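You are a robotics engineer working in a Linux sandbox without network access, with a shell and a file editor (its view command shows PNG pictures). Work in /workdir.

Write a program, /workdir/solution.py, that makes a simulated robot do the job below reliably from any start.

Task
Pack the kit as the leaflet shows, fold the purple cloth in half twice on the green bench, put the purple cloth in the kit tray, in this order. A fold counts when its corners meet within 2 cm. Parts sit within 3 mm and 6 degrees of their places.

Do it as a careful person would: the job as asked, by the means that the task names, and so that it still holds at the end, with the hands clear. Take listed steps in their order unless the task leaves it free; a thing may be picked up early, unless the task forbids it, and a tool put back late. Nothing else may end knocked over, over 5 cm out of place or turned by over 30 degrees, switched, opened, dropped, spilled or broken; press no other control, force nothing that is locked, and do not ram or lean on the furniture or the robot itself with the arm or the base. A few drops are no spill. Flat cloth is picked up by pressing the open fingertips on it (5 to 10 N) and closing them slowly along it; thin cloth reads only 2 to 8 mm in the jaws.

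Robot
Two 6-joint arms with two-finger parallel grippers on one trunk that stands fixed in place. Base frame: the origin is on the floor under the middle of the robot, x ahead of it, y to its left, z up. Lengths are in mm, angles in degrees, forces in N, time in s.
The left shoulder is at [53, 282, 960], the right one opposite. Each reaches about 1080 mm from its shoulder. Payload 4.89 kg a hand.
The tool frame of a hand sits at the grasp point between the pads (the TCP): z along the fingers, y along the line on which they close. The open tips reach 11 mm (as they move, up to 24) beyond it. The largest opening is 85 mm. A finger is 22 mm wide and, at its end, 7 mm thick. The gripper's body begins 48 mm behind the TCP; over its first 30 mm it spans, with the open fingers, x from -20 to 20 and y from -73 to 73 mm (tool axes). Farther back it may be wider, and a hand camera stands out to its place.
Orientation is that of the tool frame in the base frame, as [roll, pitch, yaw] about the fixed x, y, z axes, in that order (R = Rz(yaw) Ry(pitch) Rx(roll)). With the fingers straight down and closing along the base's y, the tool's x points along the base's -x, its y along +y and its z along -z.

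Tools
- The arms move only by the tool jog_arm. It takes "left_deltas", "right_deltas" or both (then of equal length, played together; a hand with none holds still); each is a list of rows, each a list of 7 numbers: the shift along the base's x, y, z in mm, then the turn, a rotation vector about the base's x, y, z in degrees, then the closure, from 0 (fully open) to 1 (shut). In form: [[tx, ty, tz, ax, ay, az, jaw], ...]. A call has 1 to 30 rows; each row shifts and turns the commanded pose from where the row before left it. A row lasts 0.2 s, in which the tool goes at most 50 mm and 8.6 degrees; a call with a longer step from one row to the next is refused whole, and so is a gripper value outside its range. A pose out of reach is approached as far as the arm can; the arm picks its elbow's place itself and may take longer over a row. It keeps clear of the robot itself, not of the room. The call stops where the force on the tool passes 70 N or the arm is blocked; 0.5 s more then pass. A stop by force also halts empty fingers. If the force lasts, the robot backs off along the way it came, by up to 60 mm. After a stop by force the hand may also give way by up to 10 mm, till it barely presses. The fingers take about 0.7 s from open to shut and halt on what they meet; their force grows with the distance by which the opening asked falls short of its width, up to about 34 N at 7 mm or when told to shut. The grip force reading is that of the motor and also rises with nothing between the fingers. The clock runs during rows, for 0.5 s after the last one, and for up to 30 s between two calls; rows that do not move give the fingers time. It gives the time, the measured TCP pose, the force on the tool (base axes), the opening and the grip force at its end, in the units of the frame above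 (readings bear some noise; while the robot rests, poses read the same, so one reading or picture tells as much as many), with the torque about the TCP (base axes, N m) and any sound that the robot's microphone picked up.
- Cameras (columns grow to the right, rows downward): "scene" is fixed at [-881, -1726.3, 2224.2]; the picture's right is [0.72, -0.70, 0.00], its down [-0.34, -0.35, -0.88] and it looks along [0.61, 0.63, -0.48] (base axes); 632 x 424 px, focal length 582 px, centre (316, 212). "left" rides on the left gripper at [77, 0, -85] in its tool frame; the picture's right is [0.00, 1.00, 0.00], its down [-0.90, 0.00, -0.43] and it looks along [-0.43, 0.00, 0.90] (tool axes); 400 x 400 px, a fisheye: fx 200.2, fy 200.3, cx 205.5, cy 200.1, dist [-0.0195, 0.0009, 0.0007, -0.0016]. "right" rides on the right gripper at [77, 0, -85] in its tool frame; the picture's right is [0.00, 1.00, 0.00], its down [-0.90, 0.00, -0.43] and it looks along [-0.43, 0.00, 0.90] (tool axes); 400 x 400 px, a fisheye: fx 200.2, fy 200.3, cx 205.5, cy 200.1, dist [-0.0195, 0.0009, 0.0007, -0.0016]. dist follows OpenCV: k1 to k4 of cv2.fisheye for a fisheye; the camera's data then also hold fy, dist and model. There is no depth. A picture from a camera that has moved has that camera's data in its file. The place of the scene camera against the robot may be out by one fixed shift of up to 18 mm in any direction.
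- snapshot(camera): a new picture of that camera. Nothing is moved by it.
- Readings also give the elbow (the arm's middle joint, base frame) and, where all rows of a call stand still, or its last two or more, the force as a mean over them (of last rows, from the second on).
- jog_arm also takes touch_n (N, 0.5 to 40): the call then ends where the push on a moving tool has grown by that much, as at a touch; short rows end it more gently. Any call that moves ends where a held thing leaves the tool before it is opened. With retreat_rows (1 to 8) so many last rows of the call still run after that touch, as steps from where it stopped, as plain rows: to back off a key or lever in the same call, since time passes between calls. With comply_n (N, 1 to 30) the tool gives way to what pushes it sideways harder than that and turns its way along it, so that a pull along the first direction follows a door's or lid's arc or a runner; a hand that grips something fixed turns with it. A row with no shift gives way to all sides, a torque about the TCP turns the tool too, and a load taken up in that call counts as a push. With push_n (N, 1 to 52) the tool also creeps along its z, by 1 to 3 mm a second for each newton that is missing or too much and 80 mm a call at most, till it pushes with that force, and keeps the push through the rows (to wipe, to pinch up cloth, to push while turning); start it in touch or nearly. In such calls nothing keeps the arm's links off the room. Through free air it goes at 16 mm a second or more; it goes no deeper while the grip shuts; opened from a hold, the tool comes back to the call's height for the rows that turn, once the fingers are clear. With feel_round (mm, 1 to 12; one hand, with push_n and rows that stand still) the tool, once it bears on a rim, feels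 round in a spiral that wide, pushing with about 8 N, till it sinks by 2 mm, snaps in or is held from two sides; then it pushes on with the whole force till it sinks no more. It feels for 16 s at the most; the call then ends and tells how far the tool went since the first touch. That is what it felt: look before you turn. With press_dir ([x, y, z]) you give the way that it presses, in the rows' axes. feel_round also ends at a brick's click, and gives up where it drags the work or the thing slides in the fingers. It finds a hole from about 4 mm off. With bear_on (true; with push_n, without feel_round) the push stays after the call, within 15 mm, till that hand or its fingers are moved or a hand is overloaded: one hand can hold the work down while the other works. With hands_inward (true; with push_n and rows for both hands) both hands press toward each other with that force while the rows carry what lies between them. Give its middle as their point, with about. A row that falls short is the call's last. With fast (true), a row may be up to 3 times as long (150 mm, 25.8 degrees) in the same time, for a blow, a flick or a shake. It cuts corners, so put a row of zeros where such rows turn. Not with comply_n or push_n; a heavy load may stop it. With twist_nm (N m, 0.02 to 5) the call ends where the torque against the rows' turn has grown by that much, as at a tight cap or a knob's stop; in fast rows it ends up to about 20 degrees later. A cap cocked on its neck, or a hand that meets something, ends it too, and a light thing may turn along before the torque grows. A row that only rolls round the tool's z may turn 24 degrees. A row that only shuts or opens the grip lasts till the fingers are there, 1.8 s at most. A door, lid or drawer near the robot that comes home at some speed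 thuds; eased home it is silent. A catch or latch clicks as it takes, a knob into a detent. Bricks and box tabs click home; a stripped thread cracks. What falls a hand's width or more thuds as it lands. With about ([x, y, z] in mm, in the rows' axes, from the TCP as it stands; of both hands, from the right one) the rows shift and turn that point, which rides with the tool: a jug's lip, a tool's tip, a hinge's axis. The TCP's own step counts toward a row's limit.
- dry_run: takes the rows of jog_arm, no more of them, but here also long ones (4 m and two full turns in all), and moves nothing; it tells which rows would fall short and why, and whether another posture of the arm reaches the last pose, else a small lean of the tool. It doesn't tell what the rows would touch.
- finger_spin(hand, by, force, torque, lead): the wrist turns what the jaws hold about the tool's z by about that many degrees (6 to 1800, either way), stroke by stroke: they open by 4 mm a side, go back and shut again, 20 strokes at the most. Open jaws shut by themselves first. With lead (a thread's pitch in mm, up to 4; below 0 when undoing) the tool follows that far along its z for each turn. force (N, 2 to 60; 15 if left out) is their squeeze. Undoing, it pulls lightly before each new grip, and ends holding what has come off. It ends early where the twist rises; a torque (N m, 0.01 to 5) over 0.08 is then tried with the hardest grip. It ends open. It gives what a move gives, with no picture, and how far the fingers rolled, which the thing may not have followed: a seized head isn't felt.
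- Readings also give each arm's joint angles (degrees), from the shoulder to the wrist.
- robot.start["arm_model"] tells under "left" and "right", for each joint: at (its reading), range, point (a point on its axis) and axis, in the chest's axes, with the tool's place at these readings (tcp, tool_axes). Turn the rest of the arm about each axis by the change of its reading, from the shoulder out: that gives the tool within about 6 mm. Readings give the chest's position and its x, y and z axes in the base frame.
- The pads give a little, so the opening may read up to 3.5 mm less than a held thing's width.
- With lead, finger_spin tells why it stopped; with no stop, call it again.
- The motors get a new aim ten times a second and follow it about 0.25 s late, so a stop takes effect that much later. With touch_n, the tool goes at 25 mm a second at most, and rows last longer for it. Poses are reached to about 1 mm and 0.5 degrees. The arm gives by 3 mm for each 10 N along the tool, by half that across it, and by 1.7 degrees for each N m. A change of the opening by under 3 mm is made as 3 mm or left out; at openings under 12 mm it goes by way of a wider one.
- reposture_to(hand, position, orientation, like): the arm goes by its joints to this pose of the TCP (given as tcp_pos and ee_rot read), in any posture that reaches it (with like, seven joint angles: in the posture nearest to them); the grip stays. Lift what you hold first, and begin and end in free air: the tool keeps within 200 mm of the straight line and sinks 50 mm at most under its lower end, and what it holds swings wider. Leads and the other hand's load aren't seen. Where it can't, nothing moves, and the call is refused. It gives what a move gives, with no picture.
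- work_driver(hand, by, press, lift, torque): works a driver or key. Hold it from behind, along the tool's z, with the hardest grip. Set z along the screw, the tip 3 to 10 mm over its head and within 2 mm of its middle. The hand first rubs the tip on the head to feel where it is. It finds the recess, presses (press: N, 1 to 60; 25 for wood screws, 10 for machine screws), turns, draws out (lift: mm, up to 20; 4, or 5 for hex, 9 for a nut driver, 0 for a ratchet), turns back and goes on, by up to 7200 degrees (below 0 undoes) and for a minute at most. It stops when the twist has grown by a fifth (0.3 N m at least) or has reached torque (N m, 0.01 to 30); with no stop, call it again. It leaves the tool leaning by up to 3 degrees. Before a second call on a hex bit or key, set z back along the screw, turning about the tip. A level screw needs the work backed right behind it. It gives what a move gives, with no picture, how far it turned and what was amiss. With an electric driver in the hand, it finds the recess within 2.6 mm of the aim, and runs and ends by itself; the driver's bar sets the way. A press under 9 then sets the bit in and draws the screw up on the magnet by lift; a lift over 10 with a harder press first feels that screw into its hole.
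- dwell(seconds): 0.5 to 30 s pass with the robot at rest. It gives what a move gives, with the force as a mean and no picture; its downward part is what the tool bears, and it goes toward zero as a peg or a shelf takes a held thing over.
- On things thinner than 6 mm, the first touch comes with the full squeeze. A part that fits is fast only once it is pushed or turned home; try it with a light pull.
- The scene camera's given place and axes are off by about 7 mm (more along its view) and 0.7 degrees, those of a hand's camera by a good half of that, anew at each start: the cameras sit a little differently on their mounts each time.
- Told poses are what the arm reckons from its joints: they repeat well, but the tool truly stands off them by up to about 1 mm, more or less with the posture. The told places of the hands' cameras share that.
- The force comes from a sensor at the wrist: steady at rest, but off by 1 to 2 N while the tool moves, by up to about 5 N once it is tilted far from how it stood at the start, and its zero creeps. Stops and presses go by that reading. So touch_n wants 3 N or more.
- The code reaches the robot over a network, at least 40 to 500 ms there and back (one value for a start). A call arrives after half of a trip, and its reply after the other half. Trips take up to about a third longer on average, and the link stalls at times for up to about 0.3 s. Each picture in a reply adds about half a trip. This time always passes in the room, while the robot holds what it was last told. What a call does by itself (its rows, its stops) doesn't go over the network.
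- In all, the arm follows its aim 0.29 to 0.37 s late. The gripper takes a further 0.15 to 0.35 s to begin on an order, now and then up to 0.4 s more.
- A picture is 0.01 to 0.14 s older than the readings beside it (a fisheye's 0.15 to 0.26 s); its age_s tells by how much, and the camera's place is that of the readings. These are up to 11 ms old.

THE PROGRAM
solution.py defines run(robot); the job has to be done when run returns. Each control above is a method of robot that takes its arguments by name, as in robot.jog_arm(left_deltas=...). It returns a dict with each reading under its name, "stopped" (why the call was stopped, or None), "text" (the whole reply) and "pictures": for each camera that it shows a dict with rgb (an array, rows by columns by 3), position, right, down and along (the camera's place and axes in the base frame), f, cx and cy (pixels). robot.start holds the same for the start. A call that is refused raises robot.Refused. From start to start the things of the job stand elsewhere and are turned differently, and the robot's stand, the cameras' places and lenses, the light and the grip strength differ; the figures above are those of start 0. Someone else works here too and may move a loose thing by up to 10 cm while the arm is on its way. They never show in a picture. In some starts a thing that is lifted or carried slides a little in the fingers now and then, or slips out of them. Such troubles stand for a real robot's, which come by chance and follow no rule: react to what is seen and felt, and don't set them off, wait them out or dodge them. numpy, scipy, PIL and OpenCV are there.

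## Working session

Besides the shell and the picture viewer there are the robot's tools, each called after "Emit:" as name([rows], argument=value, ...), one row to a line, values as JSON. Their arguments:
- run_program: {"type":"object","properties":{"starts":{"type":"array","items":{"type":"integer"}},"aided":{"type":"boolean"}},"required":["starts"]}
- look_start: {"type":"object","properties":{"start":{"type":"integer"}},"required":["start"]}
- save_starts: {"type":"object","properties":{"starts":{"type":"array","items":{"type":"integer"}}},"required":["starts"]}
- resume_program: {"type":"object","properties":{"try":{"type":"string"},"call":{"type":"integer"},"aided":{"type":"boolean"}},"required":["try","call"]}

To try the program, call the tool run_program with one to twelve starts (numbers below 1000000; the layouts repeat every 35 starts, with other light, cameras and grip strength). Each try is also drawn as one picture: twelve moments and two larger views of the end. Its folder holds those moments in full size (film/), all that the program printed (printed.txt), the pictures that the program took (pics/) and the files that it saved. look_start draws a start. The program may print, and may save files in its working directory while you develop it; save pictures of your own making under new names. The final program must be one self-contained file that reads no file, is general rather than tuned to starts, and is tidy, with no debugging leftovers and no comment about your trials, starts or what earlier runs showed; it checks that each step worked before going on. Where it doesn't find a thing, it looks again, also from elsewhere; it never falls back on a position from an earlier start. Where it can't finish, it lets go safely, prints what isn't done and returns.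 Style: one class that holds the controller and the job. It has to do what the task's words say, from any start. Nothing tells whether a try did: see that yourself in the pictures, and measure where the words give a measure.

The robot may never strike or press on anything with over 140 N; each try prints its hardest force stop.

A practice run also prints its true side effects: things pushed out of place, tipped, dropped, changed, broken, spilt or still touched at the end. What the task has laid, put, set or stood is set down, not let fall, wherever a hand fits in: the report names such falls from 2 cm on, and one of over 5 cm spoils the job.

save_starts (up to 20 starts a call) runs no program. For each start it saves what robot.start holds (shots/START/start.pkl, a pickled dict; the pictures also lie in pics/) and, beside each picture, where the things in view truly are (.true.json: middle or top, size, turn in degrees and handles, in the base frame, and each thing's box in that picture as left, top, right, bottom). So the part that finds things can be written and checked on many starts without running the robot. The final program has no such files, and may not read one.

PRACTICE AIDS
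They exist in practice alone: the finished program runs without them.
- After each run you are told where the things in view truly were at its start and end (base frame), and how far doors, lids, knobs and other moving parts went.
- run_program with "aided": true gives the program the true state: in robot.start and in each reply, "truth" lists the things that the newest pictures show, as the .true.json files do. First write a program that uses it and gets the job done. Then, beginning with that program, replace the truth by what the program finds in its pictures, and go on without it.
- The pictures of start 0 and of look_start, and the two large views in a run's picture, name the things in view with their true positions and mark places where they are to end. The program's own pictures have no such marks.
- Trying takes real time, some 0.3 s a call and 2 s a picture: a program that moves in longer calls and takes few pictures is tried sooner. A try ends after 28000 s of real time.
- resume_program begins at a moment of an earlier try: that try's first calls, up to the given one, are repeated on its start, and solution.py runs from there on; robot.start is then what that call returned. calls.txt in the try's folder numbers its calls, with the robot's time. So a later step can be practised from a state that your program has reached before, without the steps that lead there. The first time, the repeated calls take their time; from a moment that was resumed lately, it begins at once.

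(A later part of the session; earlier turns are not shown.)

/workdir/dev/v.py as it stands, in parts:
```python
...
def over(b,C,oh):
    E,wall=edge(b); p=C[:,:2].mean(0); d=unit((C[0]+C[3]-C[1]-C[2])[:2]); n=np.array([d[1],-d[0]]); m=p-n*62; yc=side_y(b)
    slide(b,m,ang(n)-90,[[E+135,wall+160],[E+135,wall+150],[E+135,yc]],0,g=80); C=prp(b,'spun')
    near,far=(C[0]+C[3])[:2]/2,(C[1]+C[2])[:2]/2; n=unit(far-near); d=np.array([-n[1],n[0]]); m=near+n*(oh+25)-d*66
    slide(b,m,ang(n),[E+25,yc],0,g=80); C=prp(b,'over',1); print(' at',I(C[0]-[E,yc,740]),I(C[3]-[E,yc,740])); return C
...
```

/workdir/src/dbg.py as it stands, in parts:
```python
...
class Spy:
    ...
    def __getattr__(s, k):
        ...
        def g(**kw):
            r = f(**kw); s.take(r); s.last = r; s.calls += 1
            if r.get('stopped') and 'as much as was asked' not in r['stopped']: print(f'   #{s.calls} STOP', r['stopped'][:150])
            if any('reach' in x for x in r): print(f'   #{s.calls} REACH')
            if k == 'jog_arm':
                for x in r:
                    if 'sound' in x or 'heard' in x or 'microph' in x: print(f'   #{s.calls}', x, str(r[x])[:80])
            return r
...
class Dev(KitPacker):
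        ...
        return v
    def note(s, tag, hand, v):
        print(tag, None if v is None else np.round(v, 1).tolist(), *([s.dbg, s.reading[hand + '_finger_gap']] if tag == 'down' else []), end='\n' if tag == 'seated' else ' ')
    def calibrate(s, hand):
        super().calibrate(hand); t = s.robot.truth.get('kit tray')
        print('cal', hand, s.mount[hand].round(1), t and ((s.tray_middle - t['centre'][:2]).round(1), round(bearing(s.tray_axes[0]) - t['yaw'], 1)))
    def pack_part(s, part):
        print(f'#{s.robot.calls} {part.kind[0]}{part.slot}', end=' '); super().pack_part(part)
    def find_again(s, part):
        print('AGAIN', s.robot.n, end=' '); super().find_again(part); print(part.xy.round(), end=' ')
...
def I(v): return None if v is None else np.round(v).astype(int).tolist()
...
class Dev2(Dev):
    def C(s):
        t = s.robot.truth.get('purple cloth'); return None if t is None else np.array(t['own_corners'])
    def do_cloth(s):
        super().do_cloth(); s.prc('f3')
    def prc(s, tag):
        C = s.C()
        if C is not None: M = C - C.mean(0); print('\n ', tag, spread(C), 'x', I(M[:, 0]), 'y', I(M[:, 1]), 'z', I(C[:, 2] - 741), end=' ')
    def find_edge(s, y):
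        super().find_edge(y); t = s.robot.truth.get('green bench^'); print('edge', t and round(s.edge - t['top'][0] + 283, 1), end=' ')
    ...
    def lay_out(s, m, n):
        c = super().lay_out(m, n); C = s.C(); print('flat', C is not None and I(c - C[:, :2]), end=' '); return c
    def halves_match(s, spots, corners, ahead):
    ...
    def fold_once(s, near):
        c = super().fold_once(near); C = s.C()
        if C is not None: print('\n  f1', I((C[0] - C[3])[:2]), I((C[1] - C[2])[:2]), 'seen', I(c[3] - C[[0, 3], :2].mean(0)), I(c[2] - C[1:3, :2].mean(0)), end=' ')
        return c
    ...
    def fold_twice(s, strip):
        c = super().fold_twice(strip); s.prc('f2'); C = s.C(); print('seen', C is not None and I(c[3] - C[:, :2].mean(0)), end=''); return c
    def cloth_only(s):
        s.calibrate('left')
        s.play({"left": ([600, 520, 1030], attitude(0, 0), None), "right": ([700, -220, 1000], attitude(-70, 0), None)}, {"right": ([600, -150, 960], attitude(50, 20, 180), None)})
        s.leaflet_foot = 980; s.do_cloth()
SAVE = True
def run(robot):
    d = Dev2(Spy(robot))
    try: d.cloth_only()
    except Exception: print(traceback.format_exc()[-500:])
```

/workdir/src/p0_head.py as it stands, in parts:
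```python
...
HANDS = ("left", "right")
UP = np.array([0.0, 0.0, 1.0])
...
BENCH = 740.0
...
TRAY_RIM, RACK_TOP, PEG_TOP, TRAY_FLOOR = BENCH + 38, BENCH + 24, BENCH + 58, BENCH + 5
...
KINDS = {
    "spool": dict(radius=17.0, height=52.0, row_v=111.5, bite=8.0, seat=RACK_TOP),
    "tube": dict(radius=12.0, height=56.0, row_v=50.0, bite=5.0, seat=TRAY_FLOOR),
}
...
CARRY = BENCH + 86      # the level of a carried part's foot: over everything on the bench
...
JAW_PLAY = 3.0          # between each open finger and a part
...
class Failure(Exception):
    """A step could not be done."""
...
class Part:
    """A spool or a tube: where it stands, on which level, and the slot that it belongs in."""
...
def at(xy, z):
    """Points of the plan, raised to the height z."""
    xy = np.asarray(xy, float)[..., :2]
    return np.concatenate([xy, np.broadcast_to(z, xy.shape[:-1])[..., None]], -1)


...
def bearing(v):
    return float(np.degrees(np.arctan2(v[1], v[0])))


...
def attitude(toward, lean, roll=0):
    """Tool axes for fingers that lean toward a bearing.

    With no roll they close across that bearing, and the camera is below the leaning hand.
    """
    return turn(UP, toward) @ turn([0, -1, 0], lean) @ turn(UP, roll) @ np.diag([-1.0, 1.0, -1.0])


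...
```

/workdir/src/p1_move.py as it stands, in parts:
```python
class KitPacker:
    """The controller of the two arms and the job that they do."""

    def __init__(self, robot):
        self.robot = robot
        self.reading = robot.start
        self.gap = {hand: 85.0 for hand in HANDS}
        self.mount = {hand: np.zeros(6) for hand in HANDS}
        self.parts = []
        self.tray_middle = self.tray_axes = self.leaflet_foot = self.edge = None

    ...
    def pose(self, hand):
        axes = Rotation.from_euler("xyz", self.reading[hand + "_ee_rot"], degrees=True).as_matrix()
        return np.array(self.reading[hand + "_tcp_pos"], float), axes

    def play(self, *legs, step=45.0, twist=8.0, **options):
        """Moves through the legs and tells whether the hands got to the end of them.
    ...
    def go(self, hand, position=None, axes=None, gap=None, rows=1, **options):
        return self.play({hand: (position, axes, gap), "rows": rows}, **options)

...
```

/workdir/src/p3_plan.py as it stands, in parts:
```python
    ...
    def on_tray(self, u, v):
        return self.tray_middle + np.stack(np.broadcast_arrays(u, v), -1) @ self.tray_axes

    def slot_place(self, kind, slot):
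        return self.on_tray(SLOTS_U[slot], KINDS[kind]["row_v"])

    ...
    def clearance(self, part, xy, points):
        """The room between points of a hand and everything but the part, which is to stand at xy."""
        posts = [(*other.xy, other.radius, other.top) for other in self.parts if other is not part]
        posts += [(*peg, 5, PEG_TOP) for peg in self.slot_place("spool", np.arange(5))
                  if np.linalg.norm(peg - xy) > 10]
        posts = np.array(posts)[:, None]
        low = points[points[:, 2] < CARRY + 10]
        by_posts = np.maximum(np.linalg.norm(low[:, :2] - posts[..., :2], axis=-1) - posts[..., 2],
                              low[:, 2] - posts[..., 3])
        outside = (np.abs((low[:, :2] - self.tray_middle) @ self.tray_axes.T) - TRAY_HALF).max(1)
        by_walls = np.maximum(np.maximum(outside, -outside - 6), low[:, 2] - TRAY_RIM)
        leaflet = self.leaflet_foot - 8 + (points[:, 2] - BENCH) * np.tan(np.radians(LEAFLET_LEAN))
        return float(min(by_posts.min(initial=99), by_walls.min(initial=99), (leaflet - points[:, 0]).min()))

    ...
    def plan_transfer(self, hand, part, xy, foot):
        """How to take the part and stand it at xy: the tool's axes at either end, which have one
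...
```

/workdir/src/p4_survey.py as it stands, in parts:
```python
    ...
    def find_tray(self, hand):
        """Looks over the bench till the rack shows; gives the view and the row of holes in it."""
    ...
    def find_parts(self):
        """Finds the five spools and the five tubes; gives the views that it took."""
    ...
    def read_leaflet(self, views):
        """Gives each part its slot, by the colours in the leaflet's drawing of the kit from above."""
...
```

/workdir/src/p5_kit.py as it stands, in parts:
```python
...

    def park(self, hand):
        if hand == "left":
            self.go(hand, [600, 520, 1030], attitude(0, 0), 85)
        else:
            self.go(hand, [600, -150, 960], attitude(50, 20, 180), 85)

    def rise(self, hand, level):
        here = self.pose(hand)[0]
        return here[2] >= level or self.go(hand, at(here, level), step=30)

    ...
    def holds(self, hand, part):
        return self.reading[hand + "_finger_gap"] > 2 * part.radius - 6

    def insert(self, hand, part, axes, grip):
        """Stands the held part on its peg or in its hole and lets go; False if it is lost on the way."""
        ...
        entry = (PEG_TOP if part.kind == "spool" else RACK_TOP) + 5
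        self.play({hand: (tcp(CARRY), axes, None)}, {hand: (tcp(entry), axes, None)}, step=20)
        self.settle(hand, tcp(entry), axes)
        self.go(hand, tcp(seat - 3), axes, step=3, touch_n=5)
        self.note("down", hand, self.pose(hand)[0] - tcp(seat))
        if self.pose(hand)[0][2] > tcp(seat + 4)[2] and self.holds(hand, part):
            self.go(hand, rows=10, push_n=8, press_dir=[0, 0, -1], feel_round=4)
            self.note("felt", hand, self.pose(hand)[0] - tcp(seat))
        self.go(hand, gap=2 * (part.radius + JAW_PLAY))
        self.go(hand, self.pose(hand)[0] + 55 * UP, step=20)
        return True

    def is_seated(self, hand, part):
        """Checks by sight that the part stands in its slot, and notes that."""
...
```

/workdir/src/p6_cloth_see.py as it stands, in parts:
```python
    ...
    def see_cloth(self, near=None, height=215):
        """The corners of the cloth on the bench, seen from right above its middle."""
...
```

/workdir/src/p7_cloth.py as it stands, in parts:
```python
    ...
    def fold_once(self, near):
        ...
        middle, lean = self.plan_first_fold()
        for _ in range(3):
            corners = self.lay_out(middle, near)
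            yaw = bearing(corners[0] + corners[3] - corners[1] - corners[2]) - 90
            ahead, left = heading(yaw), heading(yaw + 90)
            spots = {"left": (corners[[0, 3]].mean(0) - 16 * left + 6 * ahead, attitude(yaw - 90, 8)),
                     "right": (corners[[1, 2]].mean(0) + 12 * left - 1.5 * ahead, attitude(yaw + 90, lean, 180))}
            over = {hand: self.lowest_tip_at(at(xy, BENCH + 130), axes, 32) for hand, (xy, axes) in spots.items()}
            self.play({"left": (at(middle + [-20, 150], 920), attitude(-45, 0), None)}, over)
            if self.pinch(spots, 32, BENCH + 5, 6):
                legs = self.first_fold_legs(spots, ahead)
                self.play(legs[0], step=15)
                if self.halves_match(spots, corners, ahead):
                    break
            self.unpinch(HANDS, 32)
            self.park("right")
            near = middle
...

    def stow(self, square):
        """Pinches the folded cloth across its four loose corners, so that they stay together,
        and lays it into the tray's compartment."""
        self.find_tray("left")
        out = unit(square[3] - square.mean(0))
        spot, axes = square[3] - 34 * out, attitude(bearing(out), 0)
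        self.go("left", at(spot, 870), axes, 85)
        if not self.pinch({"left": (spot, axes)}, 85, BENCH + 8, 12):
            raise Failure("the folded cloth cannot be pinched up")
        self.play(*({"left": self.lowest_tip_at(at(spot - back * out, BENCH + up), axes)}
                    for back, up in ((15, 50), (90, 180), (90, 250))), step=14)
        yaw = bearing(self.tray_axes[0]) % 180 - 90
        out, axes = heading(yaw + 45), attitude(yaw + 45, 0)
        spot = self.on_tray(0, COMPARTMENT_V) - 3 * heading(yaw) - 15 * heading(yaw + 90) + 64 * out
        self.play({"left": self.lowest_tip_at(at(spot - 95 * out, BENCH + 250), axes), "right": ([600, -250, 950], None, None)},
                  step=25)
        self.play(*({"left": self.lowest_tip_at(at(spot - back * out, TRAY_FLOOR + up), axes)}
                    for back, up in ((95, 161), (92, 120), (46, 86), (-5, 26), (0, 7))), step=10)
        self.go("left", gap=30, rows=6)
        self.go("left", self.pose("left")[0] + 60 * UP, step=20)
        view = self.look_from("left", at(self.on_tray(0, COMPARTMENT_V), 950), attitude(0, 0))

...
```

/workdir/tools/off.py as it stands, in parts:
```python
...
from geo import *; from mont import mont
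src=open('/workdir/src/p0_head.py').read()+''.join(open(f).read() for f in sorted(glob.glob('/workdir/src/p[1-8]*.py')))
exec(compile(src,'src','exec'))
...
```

```bash
cd /workdir; python - <<'EOF'
def sub(f,a,b,n=1):
    s=open(f).read(); assert a in s,(f,a); open(f,'w').write(s.replace(a,b))
f='src/p5_kit.py'; s=open(f).read(); i=s.index('    def pack_part(')
s=s[:i]+'''    def use(self, hand):
        """Gets the other hand out of the way."""
        if hand != self.busy:
            self.park(self.busy)
            self.busy = hand

    def hand_over(self, part):
        """Stands a part in the tray's empty compartment, where the other hand can take it over."""
        for u, v in ((-40, -40), (0, -50), (-40, -70), (30, -60), (-70, -60)):
            there = Part(part.kind, part.colour, self.on_tray(u, v), TRAY_FLOOR, part.slot)
            plan = self.plan_transfer("right", part, there.xy, there.foot)
            if plan and self.plan_packing("left", there):
                take, put, grip = plan
                self.use("right")
                if not self.take("right", part, take, grip):
                    return False
                self.go("right", at(there.xy, CARRY + part.height) - put @ grip, put, step=35)
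                self.go("right", at(there.xy, there.top + 12) - put @ grip, put, step=20)
                held = self.holds("right", part)
                self.go("right", at(there.xy, there.top - 3) - put @ grip, put, step=3, touch_n=5)
                self.release("right", part)
                part.xy, part.foot = there.xy, there.foot
                return held
        raise Failure(f"no hand can bring a {part.kind} to its place")

    def plan_packing(self, hand, part):
        return self.plan_transfer(hand, part, self.slot_place(part.kind, part.slot), KINDS[part.kind]["seat"])

    def pack_part(self, part):
        for _ in range(6):
            hand, plan = next(((hand, plan) for hand in ("right", "left") if (plan := self.plan_packing(hand, part))),
                              (None, None))
            if plan is None:
                if self.hand_over(part):
                    continue
            else:
                take, put, grip = plan
                self.use(hand)
                if (self.take(hand, part, take, grip) and self.insert(hand, part, put, grip)
                        and self.is_seated(hand, part)):
                    return
            self.use("right")
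            self.go("right", gap=85)
            self.find_again(part)
        raise Failure(f"a {part.kind} does not go into its place")

    def pack_kit(self):
        self.calibrate("left")
        self.play({"left": (*PARKED["left"], None), "right": ([700, -220, 1000], attitude(-70, 0), None)},
                  {"right": ([720, -100, 980], attitude(50, 25, 180), None)})
        self.calibrate("right")
        self.read_leaflet(self.find_parts())
        for kind in KINDS:
            for part in sorted((part for part in self.parts if part.kind == kind),
                               key=lambda part: -self.slot_place(kind, part.slot)[1]):
                self.pack_part(part)
        self.use("left")

'''
i=s.index('    def park('); j=s.index('    def rise(')
s=s[:i]+'''    def park(self, hand):
        self.rise(hand, CARRY + 30)
        self.go(hand, *PARKED[hand], 85)

'''+s[j:]
open(f,'w').write(s)
sub(f,'''        self.go(hand, gap=2 * (part.radius + JAW_PLAY))
        self.go(hand, self.pose(hand)[0] + 55 * UP, step=20)
        return True
''','''        self.release(hand, part)
        return True

    def release(self, hand, part):
        self.go(hand, gap=2 * (part.radius + JAW_PLAY))
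        self.go(hand, self.pose(hand)[0] + 55 * UP, step=20)
''')
sub('src/p1_move.py','        self.parts = []\n','        self.busy = "right"\n        self.parts = []\n')
sub('src/p0_head.py','''class KitPacker''','''class KitPacker''') if 0 else None
s=open('src/p0_head.py').read().rstrip('\n')+'''


PARKED = {"left": ([600, 520, 1030], attitude(0, 0)), "right": ([640, -330, 1000], attitude(50, 20, 180))}


'''
open('src/p0_head.py','w').write(s)
sub('src/p3_plan.py','for other in self.parts if other is not part]','for other in self.parts\n                 if part is None or (other.kind, other.slot) != (part.kind, part.slot)]')
open('src/p9_run.py','w').write('''    # ------------------------------------------------------------------ the job

    def let_go(self):
        """Sets down what a hand may hold, opens the hands and lifts them clear."""
        for hand in HANDS:
            here = self.pose(hand)[0]
            if self.gap[hand] < 1 and self.reading[hand + "_finger_gap"] > 0.7 and here[2] > BENCH + 30:
                self.go(hand, at(here, BENCH + 30), step=5, touch_n=5)
            self.go(hand, gap=max(self.gap[hand], 45))
            if self.edge is not None and here[2] < BENCH:
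                self.go(hand, self.pose(hand)[0] - 90 * self.pose(hand)[1][:, 2], step=20)
            self.rise(hand, CARRY + 80)

    def work(self):
        steps = {"packing the kit": self.pack_kit, "folding the cloth": self.fold_cloth,
                 "putting the cloth in the tray": self.stow_cloth}
        for number, step in enumerate(steps.values()):
            try:
                step()
            except (Failure, self.robot.Refused) as trouble:
                print(f"Not done: {', '.join(list(steps)[number:])} ({trouble}).")
                self.let_go()
                return
        print("The kit is packed, and the folded cloth lies in the tray.")


def run(robot):
    KitPacker(robot).work()
''')
f='src/p7_cloth.py'; s=open(f).read(); i=s.index('    def do_cloth(')
s=s[:i]; i=s.index('    def stow(')
s=s[:i]+'''    def fold_cloth(self):
        near = self.see_cloth().mean(0)
        self.find_edge(near[1])
        self.square = self.fold_twice(self.fold_once(near))

'''+s[i:].replace('def stow(self, square)','def stow_cloth(self)').replace('''        self.find_tray("left")
''','''        self.find_tray("left")
        square = self.square
''')
s=s.replace('''            self.play({"left": (at(middle + [-20, 150], 920), attitude(-45, 0), None)}, over)''','''            self.play({"left": (at(middle + [-20, 150], 920), attitude(-45, 0), None),
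                       "right": ([640, 0, 970], attitude(60, lean, 180), None)}, over)''')
open(f,'w').write(s)
s=open('src/dbg.py').read(); i=s.index('    def do_cloth'); j=s.index('    def prc')
s=s[:i]+'''    def stow_cloth(s):
        super().stow_cloth(); s.prc('f3')
'''+s[j:]
s=s.replace("s.leaflet_foot = 980; s.do_cloth()","s.leaflet_foot = 980; s.fold_cloth(); s.stow_cloth()").replace("try: d.cloth_only()","try: getattr(d, MODE)()").replace("SAVE = True","SAVE = True; MODE = 'work'")
s=s.replace("if r.get('stopped') and 'as much as was asked' not in r['stopped']: print(f'   #{s.calls} STOP', r['stopped'][:150])","if r.get('stopped') and 'as much as was asked' not in r['stopped']: print(f' #{s.calls} STOP', r['stopped'][11:60], end=' ')")
s=s.replace("""    def note(s, tag, hand, v):
        print(tag, None if v is None else np.round(v, 1).tolist(), *([s.dbg, s.reading[hand + '_finger_gap']] if tag == 'down' else []), end='\\n' if tag == 'seated' else ' ')""","""    def note(s, tag, hand, v):
        if v is None or tag == 'felt' or np.abs(v).max() > 2.5 or (tag == 'down' and (s.dbg is None or np.abs(s.dbg).max() > 1.5)):
            print(tag, None if v is None else np.round(v, 1).tolist(), *([s.dbg, s.reading[hand + '_finger_gap']] if tag == 'down' else []), end=' ')""")
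s=s.replace("print('cal', hand, s.mount[hand].round(1), t and ((s.tray_middle - t['centre'][:2]).round(1), round(bearing(s.tray_axes[0]) - t['yaw'], 1)))","print('cal', t and (s.tray_middle - t['centre'][:2]).round(1), end=' ')")
s=s.replace("print(f'#{s.robot.calls} {part.kind[0]}{part.slot}', end=' ')","print(f'{part.kind[0]}{part.slot}#{s.robot.calls}', end=' ')")
s=s.replace("print('flat', C is not None and I(c - C[:, :2]), end=' ')","print('flat', C is not None and I((c - C[:, :2]).mean(0)), end=' ')")
s=s.replace(", 'seen', I(c[3] - C[[0, 3], :2].mean(0)), I(c[2] - C[1:3, :2].mean(0))","")
open('src/dbg.py','w').write(s)
EOF
./build.sh src/dbg.py
```

```text
1272 solution.py
```

Emit:
run_program(starts=[1,12,19,31,14,2,7,8,9,13], aided=true)

```text
start 1: the program ran to its end; ended at 120 s after 89 calls; force stops 0; side effects: none; picture: runs/051_start1/film.png
truly, at the start (base frame, mm): kit tray middle [843.0, 102.0, 769.0], turned -89.0 degrees; short black spool middle [767.0, -217.0, 766.0], turned 97.0 degrees; short red spool middle [715.0, -76.0, 766.0], turned 35.0 degrees; short teal spool middle [851.0, -225.0, 766.0], turned 170.0 degrees; short purple spool middle [852.0, -59.0, 766.0], turned -93.0 degrees; short white spool middle [896.0, -139.0, 766.0], turned 13.0 degrees; yellow bead tube middle [943.0, -86.0, 768.0], turned 76.0 degrees; pink bead tube middle [680.0, -253.0, 768.0], turned -59.0 degrees; blue bead tube middle [693.0, -130.0, 768.0], turned -16.0 degrees; orange bead tube middle [941.0, -188.0, 768.0], turned -2.0 degrees; green bead tube middle [706.0, -196.0, 768.0], turned -98.0 degrees; purple cloth middle [845.0, 407.0, 741.0], its own corners [[691.0, 527.0, 741.0], [721.0, 269.0, 742.0],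 [984.0, 294.0, 741.0], [955.0, 551.0, 741.0]], 100% lying open; green bench top [925.0, 310.0, 740.0], turned -90.0 degrees; kit tray top [784.0, 101.0, 745.0], turned -89.0 degrees
truly, at the end (base frame, mm): kit tray middle [843.0, 102.0, 769.0], turned -89.0 degrees; short black spool middle [910.0, 120.0, 790.0], turned 112.0 degrees; short red spool middle [715.0, -76.0, 766.0], turned 35.0 degrees; short teal spool middle [851.0, -225.0, 766.0], turned 170.0 degrees; short purple spool middle [852.0, -59.0, 766.0], turned -93.0 degrees; short white spool middle [896.0, -139.0, 766.0], turned 13.0 degrees; yellow bead tube middle [943.0, -86.0, 768.0], turned 76.0 degrees; pink bead tube middle [680.0, -253.0, 768.0], turned -59.0 degrees; blue bead tube middle [693.0, -130.0, 768.0], turned -16.0 degrees; orange bead tube middle [941.0, -188.0, 768.0], turned -2.0 degrees; green bead tube middle [706.0, -196.0, 768.0], turned -98.0 degrees; purple cloth middle [845.0, 407.0, 741.0], its own corners [[691.0, 527.0, 741.0], [721.0, 269.0, 742.0], [984.0, 294.0, 741.0], [955.0, 551.0, 741.0]], 100% lying open; green bench top [925.0, 310.0, 740.0], turned -90.0 degrees; kit tray top [784.0, 101.0, 745.0], turned -89.0 degrees; class kit leaflet middle [1103.0, -50.0, 873.0], turned -90.0 degrees
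cal [-0.5  0.2] cal [0.5 0.2] s0#52 Not done: packing the kit, folding the cloth, putting the cloth in the tray (the rack is not to be made out).

start 12: the program ran to its end; ended at 108 s after 74 calls; force stops 0; side effects: none; picture: runs/051_start12/film.png
truly, at the start (base frame, mm): kit tray middle [835.0, 112.0, 769.0], turned -92.0 degrees; short black spool middle [750.0, -233.0, 766.0], turned 18.0 degrees; short red spool middle [928.0, -169.0, 766.0], turned -122.0 degrees; short teal spool middle [708.0, -45.0, 766.0], turned 86.0 degrees; short purple spool middle [872.0, -255.0, 766.0], turned -27.0 degrees; short white spool middle [798.0, -87.0, 766.0], turned -110.0 degrees; yellow bead tube middle [697.0, -111.0, 768.0], turned -39.0 degrees; pink bead tube middle [820.0, -145.0, 768.0], turned -135.0 degrees; blue bead tube middle [691.0, -239.0, 768.0], turned 149.0 degrees; orange bead tube middle [956.0, -106.0, 768.0], turned -80.0 degrees; green bead tube middle [748.0, -137.0, 768.0], turned 0.0 degrees; purple cloth middle [848.0, 364.0, 741.0], its own corners [[701.0, 492.0, 741.0], [717.0, 233.0, 741.0], [981.0, 244.0, 741.0], [965.0, 502.0, 741.0]], 100% lying open; green bench top [925.0, 310.0, 740.0], turned -90.0 degrees; kit tray top [776.0, 114.0, 745.0], turned -92.0 degrees
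truly, at the end (base frame, mm): kit tray middle [835.0, 112.0, 769.0], turned -92.0 degrees; short black spool middle [902.0, 129.0, 790.0], turned 4.0 degrees; short red spool middle [928.0, -169.0, 766.0], turned -122.0 degrees; short teal spool middle [708.0, -45.0, 766.0], turned 86.0 degrees; short purple spool middle [872.0, -255.0, 766.0], turned -27.0 degrees; short white spool middle [798.0, -87.0, 766.0], turned -110.0 degrees; yellow bead tube middle [697.0, -111.0, 768.0], turned -39.0 degrees; pink bead tube middle [820.0, -145.0, 768.0], turned -135.0 degrees; blue bead tube middle [691.0, -239.0, 768.0], turned 149.0 degrees; orange bead tube middle [956.0, -106.0, 768.0], turned -80.0 degrees; green bead tube middle [748.0, -137.0, 768.0], turned 0.0 degrees; purple cloth middle [848.0, 364.0, 741.0], its own corners [[701.0, 492.0, 741.0], [717.0, 233.0, 741.0], [981.0, 244.0, 741.0], [965.0, 502.0, 741.0]], 100% lying open; green bench top [925.0, 310.0, 740.0], turned -90.0 degrees; kit tray top [776.0, 114.0, 745.0], turned -92.0 degrees; class kit leaflet middle [1103.0, -38.0, 873.0], turned -90.0 degrees
cal [ 0.5 -0.8] cal [ 0.3 -0.1] s0#37 Not done: packing the kit, folding the cloth, putting the cloth in the tray (the rack is not to be made out).

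start 19: the program ran to its end; ended at 399 s after 267 calls; force stops 0; side effects: none; picture: runs/051_start19/film.png
truly, at the start (base frame, mm): kit tray middle [794.0, 153.0, 769.0], turned -89.0 degrees; short black spool middle [906.0, -82.0, 766.0], turned -172.0 degrees; short red spool middle [666.0, -83.0, 766.0], turned 117.0 degrees; short teal spool middle [812.0, -11.0, 766.0], turned -9.0 degrees; short purple spool middle [735.0, -158.0, 766.0], turned 8.0 degrees; short white spool middle [835.0, -136.0, 766.0], turned 156.0 degrees; yellow bead tube middle [717.0, -101.0, 768.0], turned 90.0 degrees; pink bead tube middle [649.0, -212.0, 768.0], turned -147.0 degrees; blue bead tube middle [745.0, -23.0, 768.0], turned -159.0 degrees; orange bead tube middle [877.0, -223.0, 768.0], turned 124.0 degrees; green bead tube middle [896.0, -8.0, 768.0], turned -170.0 degrees; purple cloth middle [820.0, 468.0, 741.0], its own corners [[729.0, 640.0, 741.0], [651.0, 392.0, 741.0], [900.0, 307.0, 741.0], [979.0, 555.0, 741.0]], 100% lying open; green bench top [875.0, 360.0, 740.0], turned -90.0 degrees; kit tray top [735.0, 152.0, 745.0], turned -89.0 degrees
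truly, at the end (base frame, mm): kit tray middle [793.0, 154.0, 769.0], turned -89.0 degrees; short black spool middle [903.0, 240.0, 790.0], turned -168.0 degrees; short red spool middle [904.0, 198.0, 790.0], turned 117.0 degrees; short teal spool middle [904.0, 156.0, 790.0], turned -40.0 degrees; short purple spool middle [905.0, 114.0, 790.0], turned 18.0 degrees; short white spool middle [906.0, 72.0, 790.0], turned -179.0 degrees; yellow bead tube middle [842.0, 239.0, 773.0], turned 93.0 degrees; pink bead tube middle [842.0, 197.0, 773.0], turned -137.0 degrees; blue bead tube middle [865.0, -35.0, 752.0], turned -17.0 degrees; orange bead tube middle [877.0, -223.0, 768.0], turned 124.0 degrees; green bead tube middle [896.0, -8.0, 768.0], turned -170.0 degrees; purple cloth middle [820.0, 468.0, 741.0], its own corners [[729.0, 640.0, 741.0], [651.0, 392.0, 741.0], [900.0, 307.0, 741.0], [979.0, 555.0, 741.0]], 100% lying open; green bench top [875.0, 360.0, 740.0], turned -90.0 degrees; kit tray top [734.0, 152.0, 745.0], turned -89.0 degrees; class kit leaflet middle [1053.0, 0.0, 873.0], turned -90.0 degrees
cal [-0.2  0.6] cal [1.7 0.5] s0#40 s1#66 s2#91 down [0.1, -0.1, 30.9] [ 1.2 -0.6] 33.9 felt [-0.4, -0.5, 0.3] s3#117 s4#142 t0#167 down [0.1, 0.7, 17.2] [ 0.7 -0.8] 23.7  #187 STOP row 10 (right hand): it sank and bears again, or  felt [0.7, -0.4, -0.2] t1#191 down [-0.2, -0.3, 17.4] [-0.3 -0.3] 23.7 felt [-0.1, 0.6, -0.4] t2#218  #232 STOP row 4 (right hand): the held thing left the tool; AGAIN 44 Not done: packing the kit, folding the cloth, putting the cloth in the tray (a tube is lost).

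start 31: the program ran to its end; ended at 555 s after 357 calls; force stops 0; side effects: none; picture: runs/051_start31/film.png
truly, at the start (base frame, mm): kit tray middle [815.0, 64.0, 769.0], turned 85.0 degrees; short black spool middle [781.0, -122.0, 766.0], turned 81.0 degrees; short red spool middle [871.0, -189.0, 766.0], turned -40.0 degrees; short teal spool middle [752.0, -213.0, 766.0], turned 163.0 degrees; short purple spool middle [761.0, -299.0, 766.0], turned -76.0 degrees; short white spool middle [894.0, -336.0, 766.0], turned 95.0 degrees; yellow bead tube middle [958.0, -102.0, 768.0], turned 110.0 degrees; pink bead tube middle [828.0, -313.0, 768.0], turned 161.0 degrees; blue bead tube middle [953.0, -168.0, 768.0], turned -77.0 degrees; orange bead tube middle [863.0, -132.0, 768.0], turned -77.0 degrees; green bead tube middle [726.0, -102.0, 768.0], turned -80.0 degrees; purple cloth middle [816.0, 399.0, 741.0], its own corners [[676.0, 536.0, 741.0], [677.0, 276.0, 741.0], [941.0, 271.0, 741.0], [941.0, 530.0, 741.0]], 100% lying open; green bench top [925.0, 260.0, 740.0], turned -90.0 degrees; kit tray top [874.0, 59.0, 745.0], turned 85.0 degrees
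truly, at the end (base frame, mm): kit tray middle [815.0, 102.0, 769.0], turned 88.0 degrees; short black spool middle [700.0, 23.0, 790.0], turned 84.0 degrees; short red spool middle [702.0, 65.0, 790.0], turned -26.0 degrees; short teal spool middle [703.0, 107.0, 790.0], turned -179.0 degrees; short purple spool middle [705.0, 149.0, 790.0], turned -54.0 degrees; short white spool middle [707.0, 191.0, 790.0], turned 75.0 degrees; yellow bead tube middle [761.0, 20.0, 773.0], turned 143.0 degrees; pink bead tube middle [763.0, 62.0, 773.0], turned -160.0 degrees; blue bead tube middle [765.0, 104.0, 773.0], turned -39.0 degrees; orange bead tube middle [767.0, 145.0, 773.0], turned -39.0 degrees; green bead tube middle [768.0, 189.0, 773.0], turned -41.0 degrees; purple cloth middle [786.0, 385.0, 741.0], its own corners [[650.0, 522.0, 741.0], [648.0, 263.0, 740.0], [912.0, 257.0, 741.0], [909.0, 516.0, 741.0]], 100% lying open; green bench top [925.0, 260.0, 740.0], turned -90.0 degrees; kit tray top [874.0, 100.0, 745.0], turned 88.0 degrees
cal [0.7 0.1] cal [ 0.5 -0.7] s4#43 s3#69 down [-0.1, -0.1, 31.3] [ 1.1 -1. ] 33.3 felt [0.3, 0.0, 1.2] s2#95 s1#120 s0#145 t4#170 down [-0.7, 0.2, 17.6] [-1.1 -0.1] 23.7 felt [-1.0, -0.0, -0.4] t3#196 down [-0.2, 0.4, 0.1] None 23.7 t2#222 down [-0.0, -0.6, 0.2] None 23.7 t1#244 t0#269 edge 1.2 plan 145 44  #311 STOP row 2 (left hand): the held thing left the tool;  flat [1, 1] flat [1, 0] flat [1, 0] Not done: folding the cloth, putting the cloth in the tray (the cloth cannot be pinched up).

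start 14: the program ran to its end; ended at 486 s after 357 calls; force stops 0; side effects: none; picture: runs/051_start14/film.png
truly, at the start (base frame, mm): kit tray middle [772.0, 44.0, 769.0], turned -100.0 degrees; short black spool middle [847.0, -203.0, 766.0], turned 176.0 degrees; short red spool middle [694.0, -265.0, 766.0], turned 50.0 degrees; short teal spool middle [904.0, -302.0, 766.0], turned -45.0 degrees; short purple spool middle [842.0, -143.0, 766.0], turned -133.0 degrees; short white spool middle [654.0, -327.0, 766.0], turned 8.0 degrees; yellow bead tube middle [749.0, -264.0, 768.0], turned 109.0 degrees; pink bead tube middle [798.0, -281.0, 768.0], turned -26.0 degrees; blue bead tube middle [760.0, -161.0, 768.0], turned -152.0 degrees; orange bead tube middle [675.0, -194.0, 768.0], turned 180.0 degrees; green bead tube middle [748.0, -218.0, 768.0], turned -75.0 degrees; purple cloth middle [783.0, 332.0, 741.0], its own corners [[637.0, 463.0, 741.0], [650.0, 203.0, 741.0], [914.0, 210.0, 741.0], [902.0, 470.0, 741.0]], 100% lying open; green bench top [875.0, 260.0, 740.0], turned -90.0 degrees; kit tray top [714.0, 54.0, 745.0], turned -100.0 degrees
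truly, at the end (base frame, mm): kit tray middle [772.0, 43.0, 769.0], turned -100.0 degrees; short black spool middle [897.0, 106.0, 790.0], turned 171.0 degrees; short red spool middle [889.0, 65.0, 790.0], turned 45.0 degrees; short teal spool middle [882.0, 23.0, 790.0], turned -33.0 degrees; short purple spool middle [875.0, -18.0, 790.0], turned -143.0 degrees; short white spool middle [867.0, -59.0, 790.0], turned 18.0 degrees; yellow bead tube middle [836.0, 117.0, 773.0], turned 99.0 degrees; pink bead tube middle [829.0, 75.0, 773.0], turned -32.0 degrees; blue bead tube middle [821.0, 35.0, 773.0], turned -157.0 degrees; orange bead tube middle [813.0, -7.0, 773.0], turned 180.0 degrees; green bead tube middle [807.0, -48.0, 773.0], turned -79.0 degrees; purple cloth middle [668.0, 336.0, 733.0], its own corners [[598.0, 404.0, 670.0], [785.0, 398.0, 741.0], [789.0, 396.0, 741.0], [587.0, 395.0, 679.0]], 43% lying open; green bench top [875.0, 260.0, 740.0], turned -90.0 degrees; kit tray top [714.0, 54.0, 745.0], turned -100.0 degrees
cal [-0.6 -0.2] cal [0.6 0.3] s0#37 s1#63 s2#88 s3#113 s4#138 t0#163 t1#188 down [0.2, -0.4, 0.9] [0.6 1.8] 23.7 t2#213 down [0.4, 0.6, -0.2] None 24.0 t3#238 t4#263 edge -0.4 plan 145 10  #308 STOP row 2 (left hand): the held thing left the tool;  flat [1, 1] 
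  f1 [4, 6] [2, 4]  #337 STOP row 2 (left hand): the held thing left the tool;   #347 STOP row 2 (left hand): the held thing left the tool;  far [1, 0] flap False Not done: folding the cloth, putting the cloth in the tray (the cloth does not hang over the bench's edge as it should).

start 2: the program ran to its end; ended at 496 s after 363 calls; force stops 0; side effects: none; picture: runs/051_start2/film.png
truly, at the start (base frame, mm): kit tray middle [779.0, 111.0, 769.0], turned -90.0 degrees; short black spool middle [657.0, -135.0, 766.0], turned 152.0 degrees; short red spool middle [830.0, -135.0, 766.0], turned 54.0 degrees; short teal spool middle [713.0, -239.0, 766.0], turned 142.0 degrees; short purple spool middle [772.0, -304.0, 766.0], turned 49.0 degrees; short white spool middle [888.0, -219.0, 766.0], turned -55.0 degrees; yellow bead tube middle [823.0, -55.0, 768.0], turned -22.0 degrees; pink bead tube middle [740.0, -141.0, 768.0], turned -60.0 degrees; blue bead tube middle [841.0, -277.0, 768.0], turned 10.0 degrees; orange bead tube middle [790.0, -188.0, 768.0], turned 4.0 degrees; green bead tube middle [869.0, -40.0, 768.0], turned 72.0 degrees; purple cloth middle [847.0, 415.0, 741.0], its own corners [[726.0, 568.0, 741.0], [695.0, 310.0, 741.0], [956.0, 272.0, 741.0], [988.0, 529.0, 741.0]], 100% lying open; green bench top [875.0, 310.0, 740.0], turned -90.0 degrees; kit tray top [720.0, 111.0, 745.0], turned -90.0 degrees
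truly, at the end (base frame, mm): kit tray middle [779.0, 111.0, 769.0], turned -89.0 degrees; short black spool middle [890.0, 197.0, 790.0], turned 131.0 degrees; short red spool middle [891.0, 155.0, 790.0], turned 69.0 degrees; short teal spool middle [890.0, 113.0, 790.0], turned 167.0 degrees; short purple spool middle [891.0, 71.0, 790.0], turned 78.0 degrees; short white spool middle [891.0, 29.0, 790.0], turned -25.0 degrees; yellow bead tube middle [827.0, 197.0, 773.0], turned 23.0 degrees; pink bead tube middle [829.0, 154.0, 773.0], turned -35.0 degrees; blue bead tube middle [829.0, 111.0, 773.0], turned 20.0 degrees; orange bead tube middle [830.0, 71.0, 773.0], turned 14.0 degrees; green bead tube middle [830.0, 28.0, 773.0], turned 70.0 degrees; purple cloth middle [668.0, 377.0, 733.0], its own corners [[597.0, 445.0, 671.0], [786.0, 439.0, 741.0], [789.0, 436.0, 741.0], [589.0, 438.0, 679.0]], 43% lying open; green bench top [875.0, 310.0, 740.0], turned -90.0 degrees; kit tray top [720.0, 111.0, 745.0], turned -89.0 degrees
cal [-0.1 -0.4] cal [ 0.5 -0.6] s0#40 s1#66 s2#91 s3#113 AGAIN 27 [ 753. -215.] s4#151 t0#176 down [0.2, 0.4, 0.2] [ 0.8 -2. ] 23.7 t1#201 t2#226 t3#251 t4#277 edge 0.6 plan 153 22 flat [0, 0] 
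  f1 [2, 6] [3, 3]  #344 STOP row 2 (left hand): the held thing left the tool;  far [0, 1] flap False Not done: folding the cloth, putting the cloth in the tray (the cloth does not hang over the bench's edge as it should).

start 7: the program ran to its end; ended at 657 s after 361 calls; force stops 0; side effects: none; picture: runs/051_start7/film.png
truly, at the start (base frame, mm): kit tray middle [823.0, 48.0, 769.0], turned -86.0 degrees; short black spool middle [919.0, -148.0, 766.0], turned 176.0 degrees; short red spool middle [838.0, -355.0, 766.0], turned 71.0 degrees; short teal spool middle [937.0, -291.0, 766.0], turned 130.0 degrees; short purple spool middle [704.0, -347.0, 766.0], turned -54.0 degrees; short white spool middle [807.0, -167.0, 766.0], turned 32.0 degrees; yellow bead tube middle [862.0, -112.0, 768.0], turned 70.0 degrees; pink bead tube middle [724.0, -182.0, 768.0], turned -152.0 degrees; blue bead tube middle [765.0, -310.0, 768.0], turned -45.0 degrees; orange bead tube middle [818.0, -236.0, 768.0], turned -161.0 degrees; green bead tube middle [738.0, -257.0, 768.0], turned 172.0 degrees; purple cloth middle [868.0, 353.0, 741.0], its own corners [[769.0, 521.0, 741.0], [702.0, 270.0, 741.0], [955.0, 196.0, 741.0], [1022.0, 446.0, 741.0]], 100% lying open; green bench top [925.0, 260.0, 740.0], turned -90.0 degrees; kit tray top [764.0, 44.0, 745.0], turned -86.0 degrees
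truly, at the end (base frame, mm): kit tray middle [823.0, 49.0, 769.0], turned -86.0 degrees; short black spool middle [928.0, 141.0, 790.0], turned 136.0 degrees; short red spool middle [931.0, 99.0, 790.0], turned 86.0 degrees; short teal spool middle [934.0, 57.0, 790.0], turned 144.0 degrees; short purple spool middle [937.0, 16.0, 790.0], turned -40.0 degrees; short white spool middle [940.0, -26.0, 790.0], turned 22.0 degrees; yellow bead tube middle [866.0, 136.0, 773.0], turned 84.0 degrees; pink bead tube middle [870.0, 94.0, 773.0], turned -147.0 degrees; blue bead tube middle [873.0, 52.0, 773.0], turned -20.0 degrees; orange bead tube middle [875.0, 11.0, 773.0], turned -128.0 degrees; green bead tube middle [879.0, -32.0, 773.0], turned -173.0 degrees; purple cloth middle [718.0, 324.0, 733.0], its own corners [[643.0, 390.0, 669.0], [835.0, 390.0, 742.0], [839.0, 382.0, 741.0], [639.0, 381.0, 679.0]], 42% lying open; green bench top [925.0, 260.0, 740.0], turned -90.0 degrees; kit tray top [764.0, 44.0, 745.0], turned -86.0 degrees
cal [ 0.3 -0.9] cal [-0.2 -0.4] s0#43 s1#69 s2#94 s3#119 s4#144 t0#169 down [-0.3, 0.2, 17.2] [-1.4 -0.1] 23.9 felt [-1.0, -0.0, -0.2] t1#192 t2#218 t3#244 t4#269 edge -0.0 plan 145 22  #314 STOP row 2 (left hand): the held thing left the tool;  flat [1, 0] 
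  f1 [5, 8] [9, 5] far [0, 4] flap False Not done: folding the cloth, putting the cloth in the tray (the cloth does not hang over the bench's edge as it should).

start 8: the program ran to its end; ended at 575 s after 364 calls; force stops 0; side effects: none; picture: runs/051_start8/film.png
truly, at the start (base frame, mm): kit tray middle [781.0, 61.0, 769.0], turned -91.0 degrees; short black spool middle [764.0, -240.0, 766.0], turned 116.0 degrees; short red spool middle [798.0, -104.0, 766.0], turned 16.0 degrees; short teal spool middle [669.0, -225.0, 766.0], turned 117.0 degrees; short purple spool middle [672.0, -334.0, 766.0], turned 88.0 degrees; short white spool middle [890.0, -168.0, 766.0], turned -74.0 degrees; yellow bead tube middle [719.0, -325.0, 768.0], turned 85.0 degrees; pink bead tube middle [872.0, -106.0, 768.0], turned -141.0 degrees; blue bead tube middle [799.0, -158.0, 768.0], turned -10.0 degrees; orange bead tube middle [688.0, -98.0, 768.0], turned -77.0 degrees; green bead tube middle [789.0, -343.0, 768.0], turned 167.0 degrees; purple cloth middle [849.0, 367.0, 741.0], its own corners [[759.0, 540.0, 741.0], [679.0, 293.0, 741.0], [928.0, 205.0, 741.0], [1009.0, 452.0, 741.0]], 100% lying open; green bench top [875.0, 260.0, 740.0], turned -90.0 degrees; kit tray top [722.0, 62.0, 745.0], turned -91.0 degrees
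truly, at the end (base frame, mm): kit tray middle [779.0, 64.0, 769.0], turned -91.0 degrees; short black spool middle [892.0, 146.0, 790.0], turned 115.0 degrees; short red spool middle [891.0, 104.0, 790.0], turned 6.0 degrees; short teal spool middle [890.0, 62.0, 790.0], turned 136.0 degrees; short purple spool middle [890.0, 20.0, 790.0], turned 154.0 degrees; short white spool middle [889.0, -23.0, 790.0], turned -53.0 degrees; yellow bead tube middle [830.0, 147.0, 773.0], turned 95.0 degrees; pink bead tube middle [829.0, 105.0, 773.0], turned -136.0 degrees; blue bead tube middle [829.0, 63.0, 773.0], turned -5.0 degrees; orange bead tube middle [827.0, 21.0, 773.0], turned -72.0 degrees; green bead tube middle [827.0, -21.0, 773.0], turned 177.0 degrees; purple cloth middle [671.0, 332.0, 734.0], its own corners [[598.0, 397.0, 672.0], [788.0, 398.0, 741.0], [791.0, 394.0, 741.0], [589.0, 389.0, 681.0]], 43% lying open; green bench top [875.0, 260.0, 740.0], turned -90.0 degrees; kit tray top [720.0, 64.0, 745.0], turned -91.0 degrees
cal [-0.6  0.2] cal [-0.2 -0.7] s0#46 s1#72 s2#97 s3#122 s4#147 down [0.1, 0.2, 30.7] [0.2 0.1] 33.6 felt [-0.9, -0.2, -0.3] t0#173 t1#198 t2#223 t3#248 t4#273 edge 0.6 plan 145 10  #315 STOP row 2 (left hand): the held thing left the tool;  flat [0, 0] 
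  f1 [3, 7] [4, 3]  #344 STOP row 2 (left hand): the held thing left the tool;   #354 STOP row 2 (left hand): the held thing left the tool;  far [0, 1] flap False Not done: folding the cloth, putting the cloth in the tray (the cloth does not hang over the bench's edge as it should).

start 9: the program ran to its end; ended at 533 s after 355 calls; force stops 0; side effects: none; picture: runs/051_start9/film.png
truly, at the start (base frame, mm): kit tray middle [763.0, 101.0, 769.0], turned -89.0 degrees; short black spool middle [728.0, -266.0, 766.0], turned 62.0 degrees; short red spool middle [700.0, -88.0, 766.0], turned -30.0 degrees; short teal spool middle [643.0, -252.0, 766.0], turned -79.0 degrees; short purple spool middle [807.0, -157.0, 766.0], turned -160.0 degrees; short white spool middle [796.0, -53.0, 766.0], turned -155.0 degrees; yellow bead tube middle [884.0, -266.0, 768.0], turned -77.0 degrees; pink bead tube middle [919.0, -94.0, 768.0], turned 93.0 degrees; blue bead tube middle [855.0, -95.0, 768.0], turned -55.0 degrees; orange bead tube middle [739.0, -175.0, 768.0], turned -131.0 degrees; green bead tube middle [890.0, -179.0, 768.0], turned 70.0 degrees; purple cloth middle [825.0, 412.0, 741.0], its own corners [[669.0, 530.0, 741.0], [704.0, 272.0, 741.0], [966.0, 301.0, 741.0], [932.0, 558.0, 741.0]], 100% lying open; green bench top [875.0, 310.0, 740.0], turned -90.0 degrees; kit tray top [704.0, 100.0, 745.0], turned -89.0 degrees
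truly, at the end (base frame, mm): kit tray middle [763.0, 102.0, 769.0], turned -89.0 degrees; short black spool middle [874.0, 187.0, 790.0], turned 62.0 degrees; short red spool middle [875.0, 146.0, 790.0], turned -16.0 degrees; short teal spool middle [875.0, 104.0, 790.0], turned -58.0 degrees; short purple spool middle [875.0, 61.0, 790.0], turned -95.0 degrees; short white spool middle [876.0, 20.0, 790.0], turned -135.0 degrees; yellow bead tube middle [811.0, 186.0, 773.0], turned -67.0 degrees; pink bead tube middle [813.0, 144.0, 773.0], turned 73.0 degrees; blue bead tube middle [813.0, 103.0, 773.0], turned -50.0 degrees; orange bead tube middle [814.0, 60.0, 773.0], turned -120.0 degrees; green bead tube middle [815.0, 18.0, 773.0], turned 81.0 degrees; purple cloth middle [668.0, 369.0, 734.0], its own corners [[594.0, 435.0, 670.0], [785.0, 435.0, 741.0], [789.0, 429.0, 741.0], [588.0, 428.0, 679.0]], 43% lying open; green bench top [875.0, 310.0, 740.0], turned -90.0 degrees; kit tray top [704.0, 101.0, 745.0], turned -89.0 degrees
cal [-0.7  0.2] cal [0.2 0.5] s0#40 s1#66 s2#91 s3#116 s4#141 t0#166 t1#191 t2#216 t3#241 t4#267 edge -0.3 plan 145 18 flat [-1, 0] 
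  f1 [2, 7] [4, 5] far [-1, 2] flap False Not done: folding the cloth, putting the cloth in the tray (the cloth does not hang over the bench's edge as it should).

start 13: the program ran to its end; ended at 675 s after 393 calls; force stops 0; side effects: none; picture: runs/051_start13/film.png
truly, at the start (base frame, mm): kit tray middle [783.0, 112.0, 769.0], turned -88.0 degrees; short black spool middle [900.0, -197.0, 766.0], turned -44.0 degrees; short red spool middle [671.0, -99.0, 766.0], turned -89.0 degrees; short teal spool middle [915.0, -287.0, 766.0], turned -9.0 degrees; short purple spool middle [756.0, -126.0, 766.0], turned 64.0 degrees; short white spool middle [699.0, -291.0, 766.0], turned -132.0 degrees; yellow bead tube middle [863.0, -48.0, 768.0], turned 137.0 degrees; pink bead tube middle [755.0, -59.0, 768.0], turned -87.0 degrees; blue bead tube middle [822.0, -291.0, 768.0], turned 13.0 degrees; orange bead tube middle [756.0, -227.0, 768.0], turned -50.0 degrees; green bead tube middle [839.0, -138.0, 768.0], turned -128.0 degrees; purple cloth middle [789.0, 409.0, 741.0], its own corners [[698.0, 582.0, 741.0], [619.0, 334.0, 741.0], [869.0, 249.0, 741.0], [948.0, 495.0, 741.0]], 100% lying open; green bench top [875.0, 310.0, 740.0], turned -90.0 degrees; kit tray top [724.0, 111.0, 745.0], turned -88.0 degrees
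truly, at the end (base frame, mm): kit tray middle [783.0, 113.0, 769.0], turned -88.0 degrees; short black spool middle [892.0, 201.0, 790.0], turned -59.0 degrees; short red spool middle [894.0, 159.0, 790.0], turned -79.0 degrees; short teal spool middle [894.0, 117.0, 790.0], turned 1.0 degrees; short purple spool middle [895.0, 74.0, 790.0], turned 83.0 degrees; short white spool middle [897.0, 32.0, 790.0], turned -112.0 degrees; yellow bead tube middle [831.0, 198.0, 773.0], turned 152.0 degrees; pink bead tube middle [832.0, 156.0, 773.0], turned -77.0 degrees; blue bead tube middle [833.0, 115.0, 773.0], turned 23.0 degrees; orange bead tube middle [833.0, 72.0, 773.0], turned -40.0 degrees; green bead tube middle [836.0, 30.0, 773.0], turned -113.0 degrees; purple cloth middle [727.0, 102.0, 757.0], its own corners [[776.0, 171.0, 758.0], [776.0, 159.0, 746.0], [772.0, 169.0, 756.0], [776.0, 158.0, 756.0]], 23% lying open; green bench top [875.0, 310.0, 740.0], turned -90.0 degrees; kit tray top [724.0, 111.0, 745.0], turned -88.0 degrees; class kit leaflet middle [1053.0, -50.0, 873.0], turned -90.0 degrees
cal [-0.7 -0.5] cal [-0.1  1.4] s0#40 s1#66 AGAIN 18 [ 658. -189.] s2#101 s3#126 s4#151 t0#176 t1#198 t2#223 t3#248 t4#273 edge 0.4 plan 153 24  #315 STOP row 2 (left hand): the held thing left the tool;  flat [0, -1] 
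  f1 [6, 4] [-4, 2]  #344 STOP row 2 (left hand): the held thing left the tool;  far [2, 1] flap 1.8 far [1, 0] 
  f2 10 x [4, -1, 2, -5] y [3, -2, -1, -1] z [2, 0, 1, 2] seen [5, 4]
  f3 17 x [1, 1, -3, 1] y [7, -5, 5, -6] z [17, 5, 15, 15] The kit is packed, and the folded cloth lies in the tray.
```

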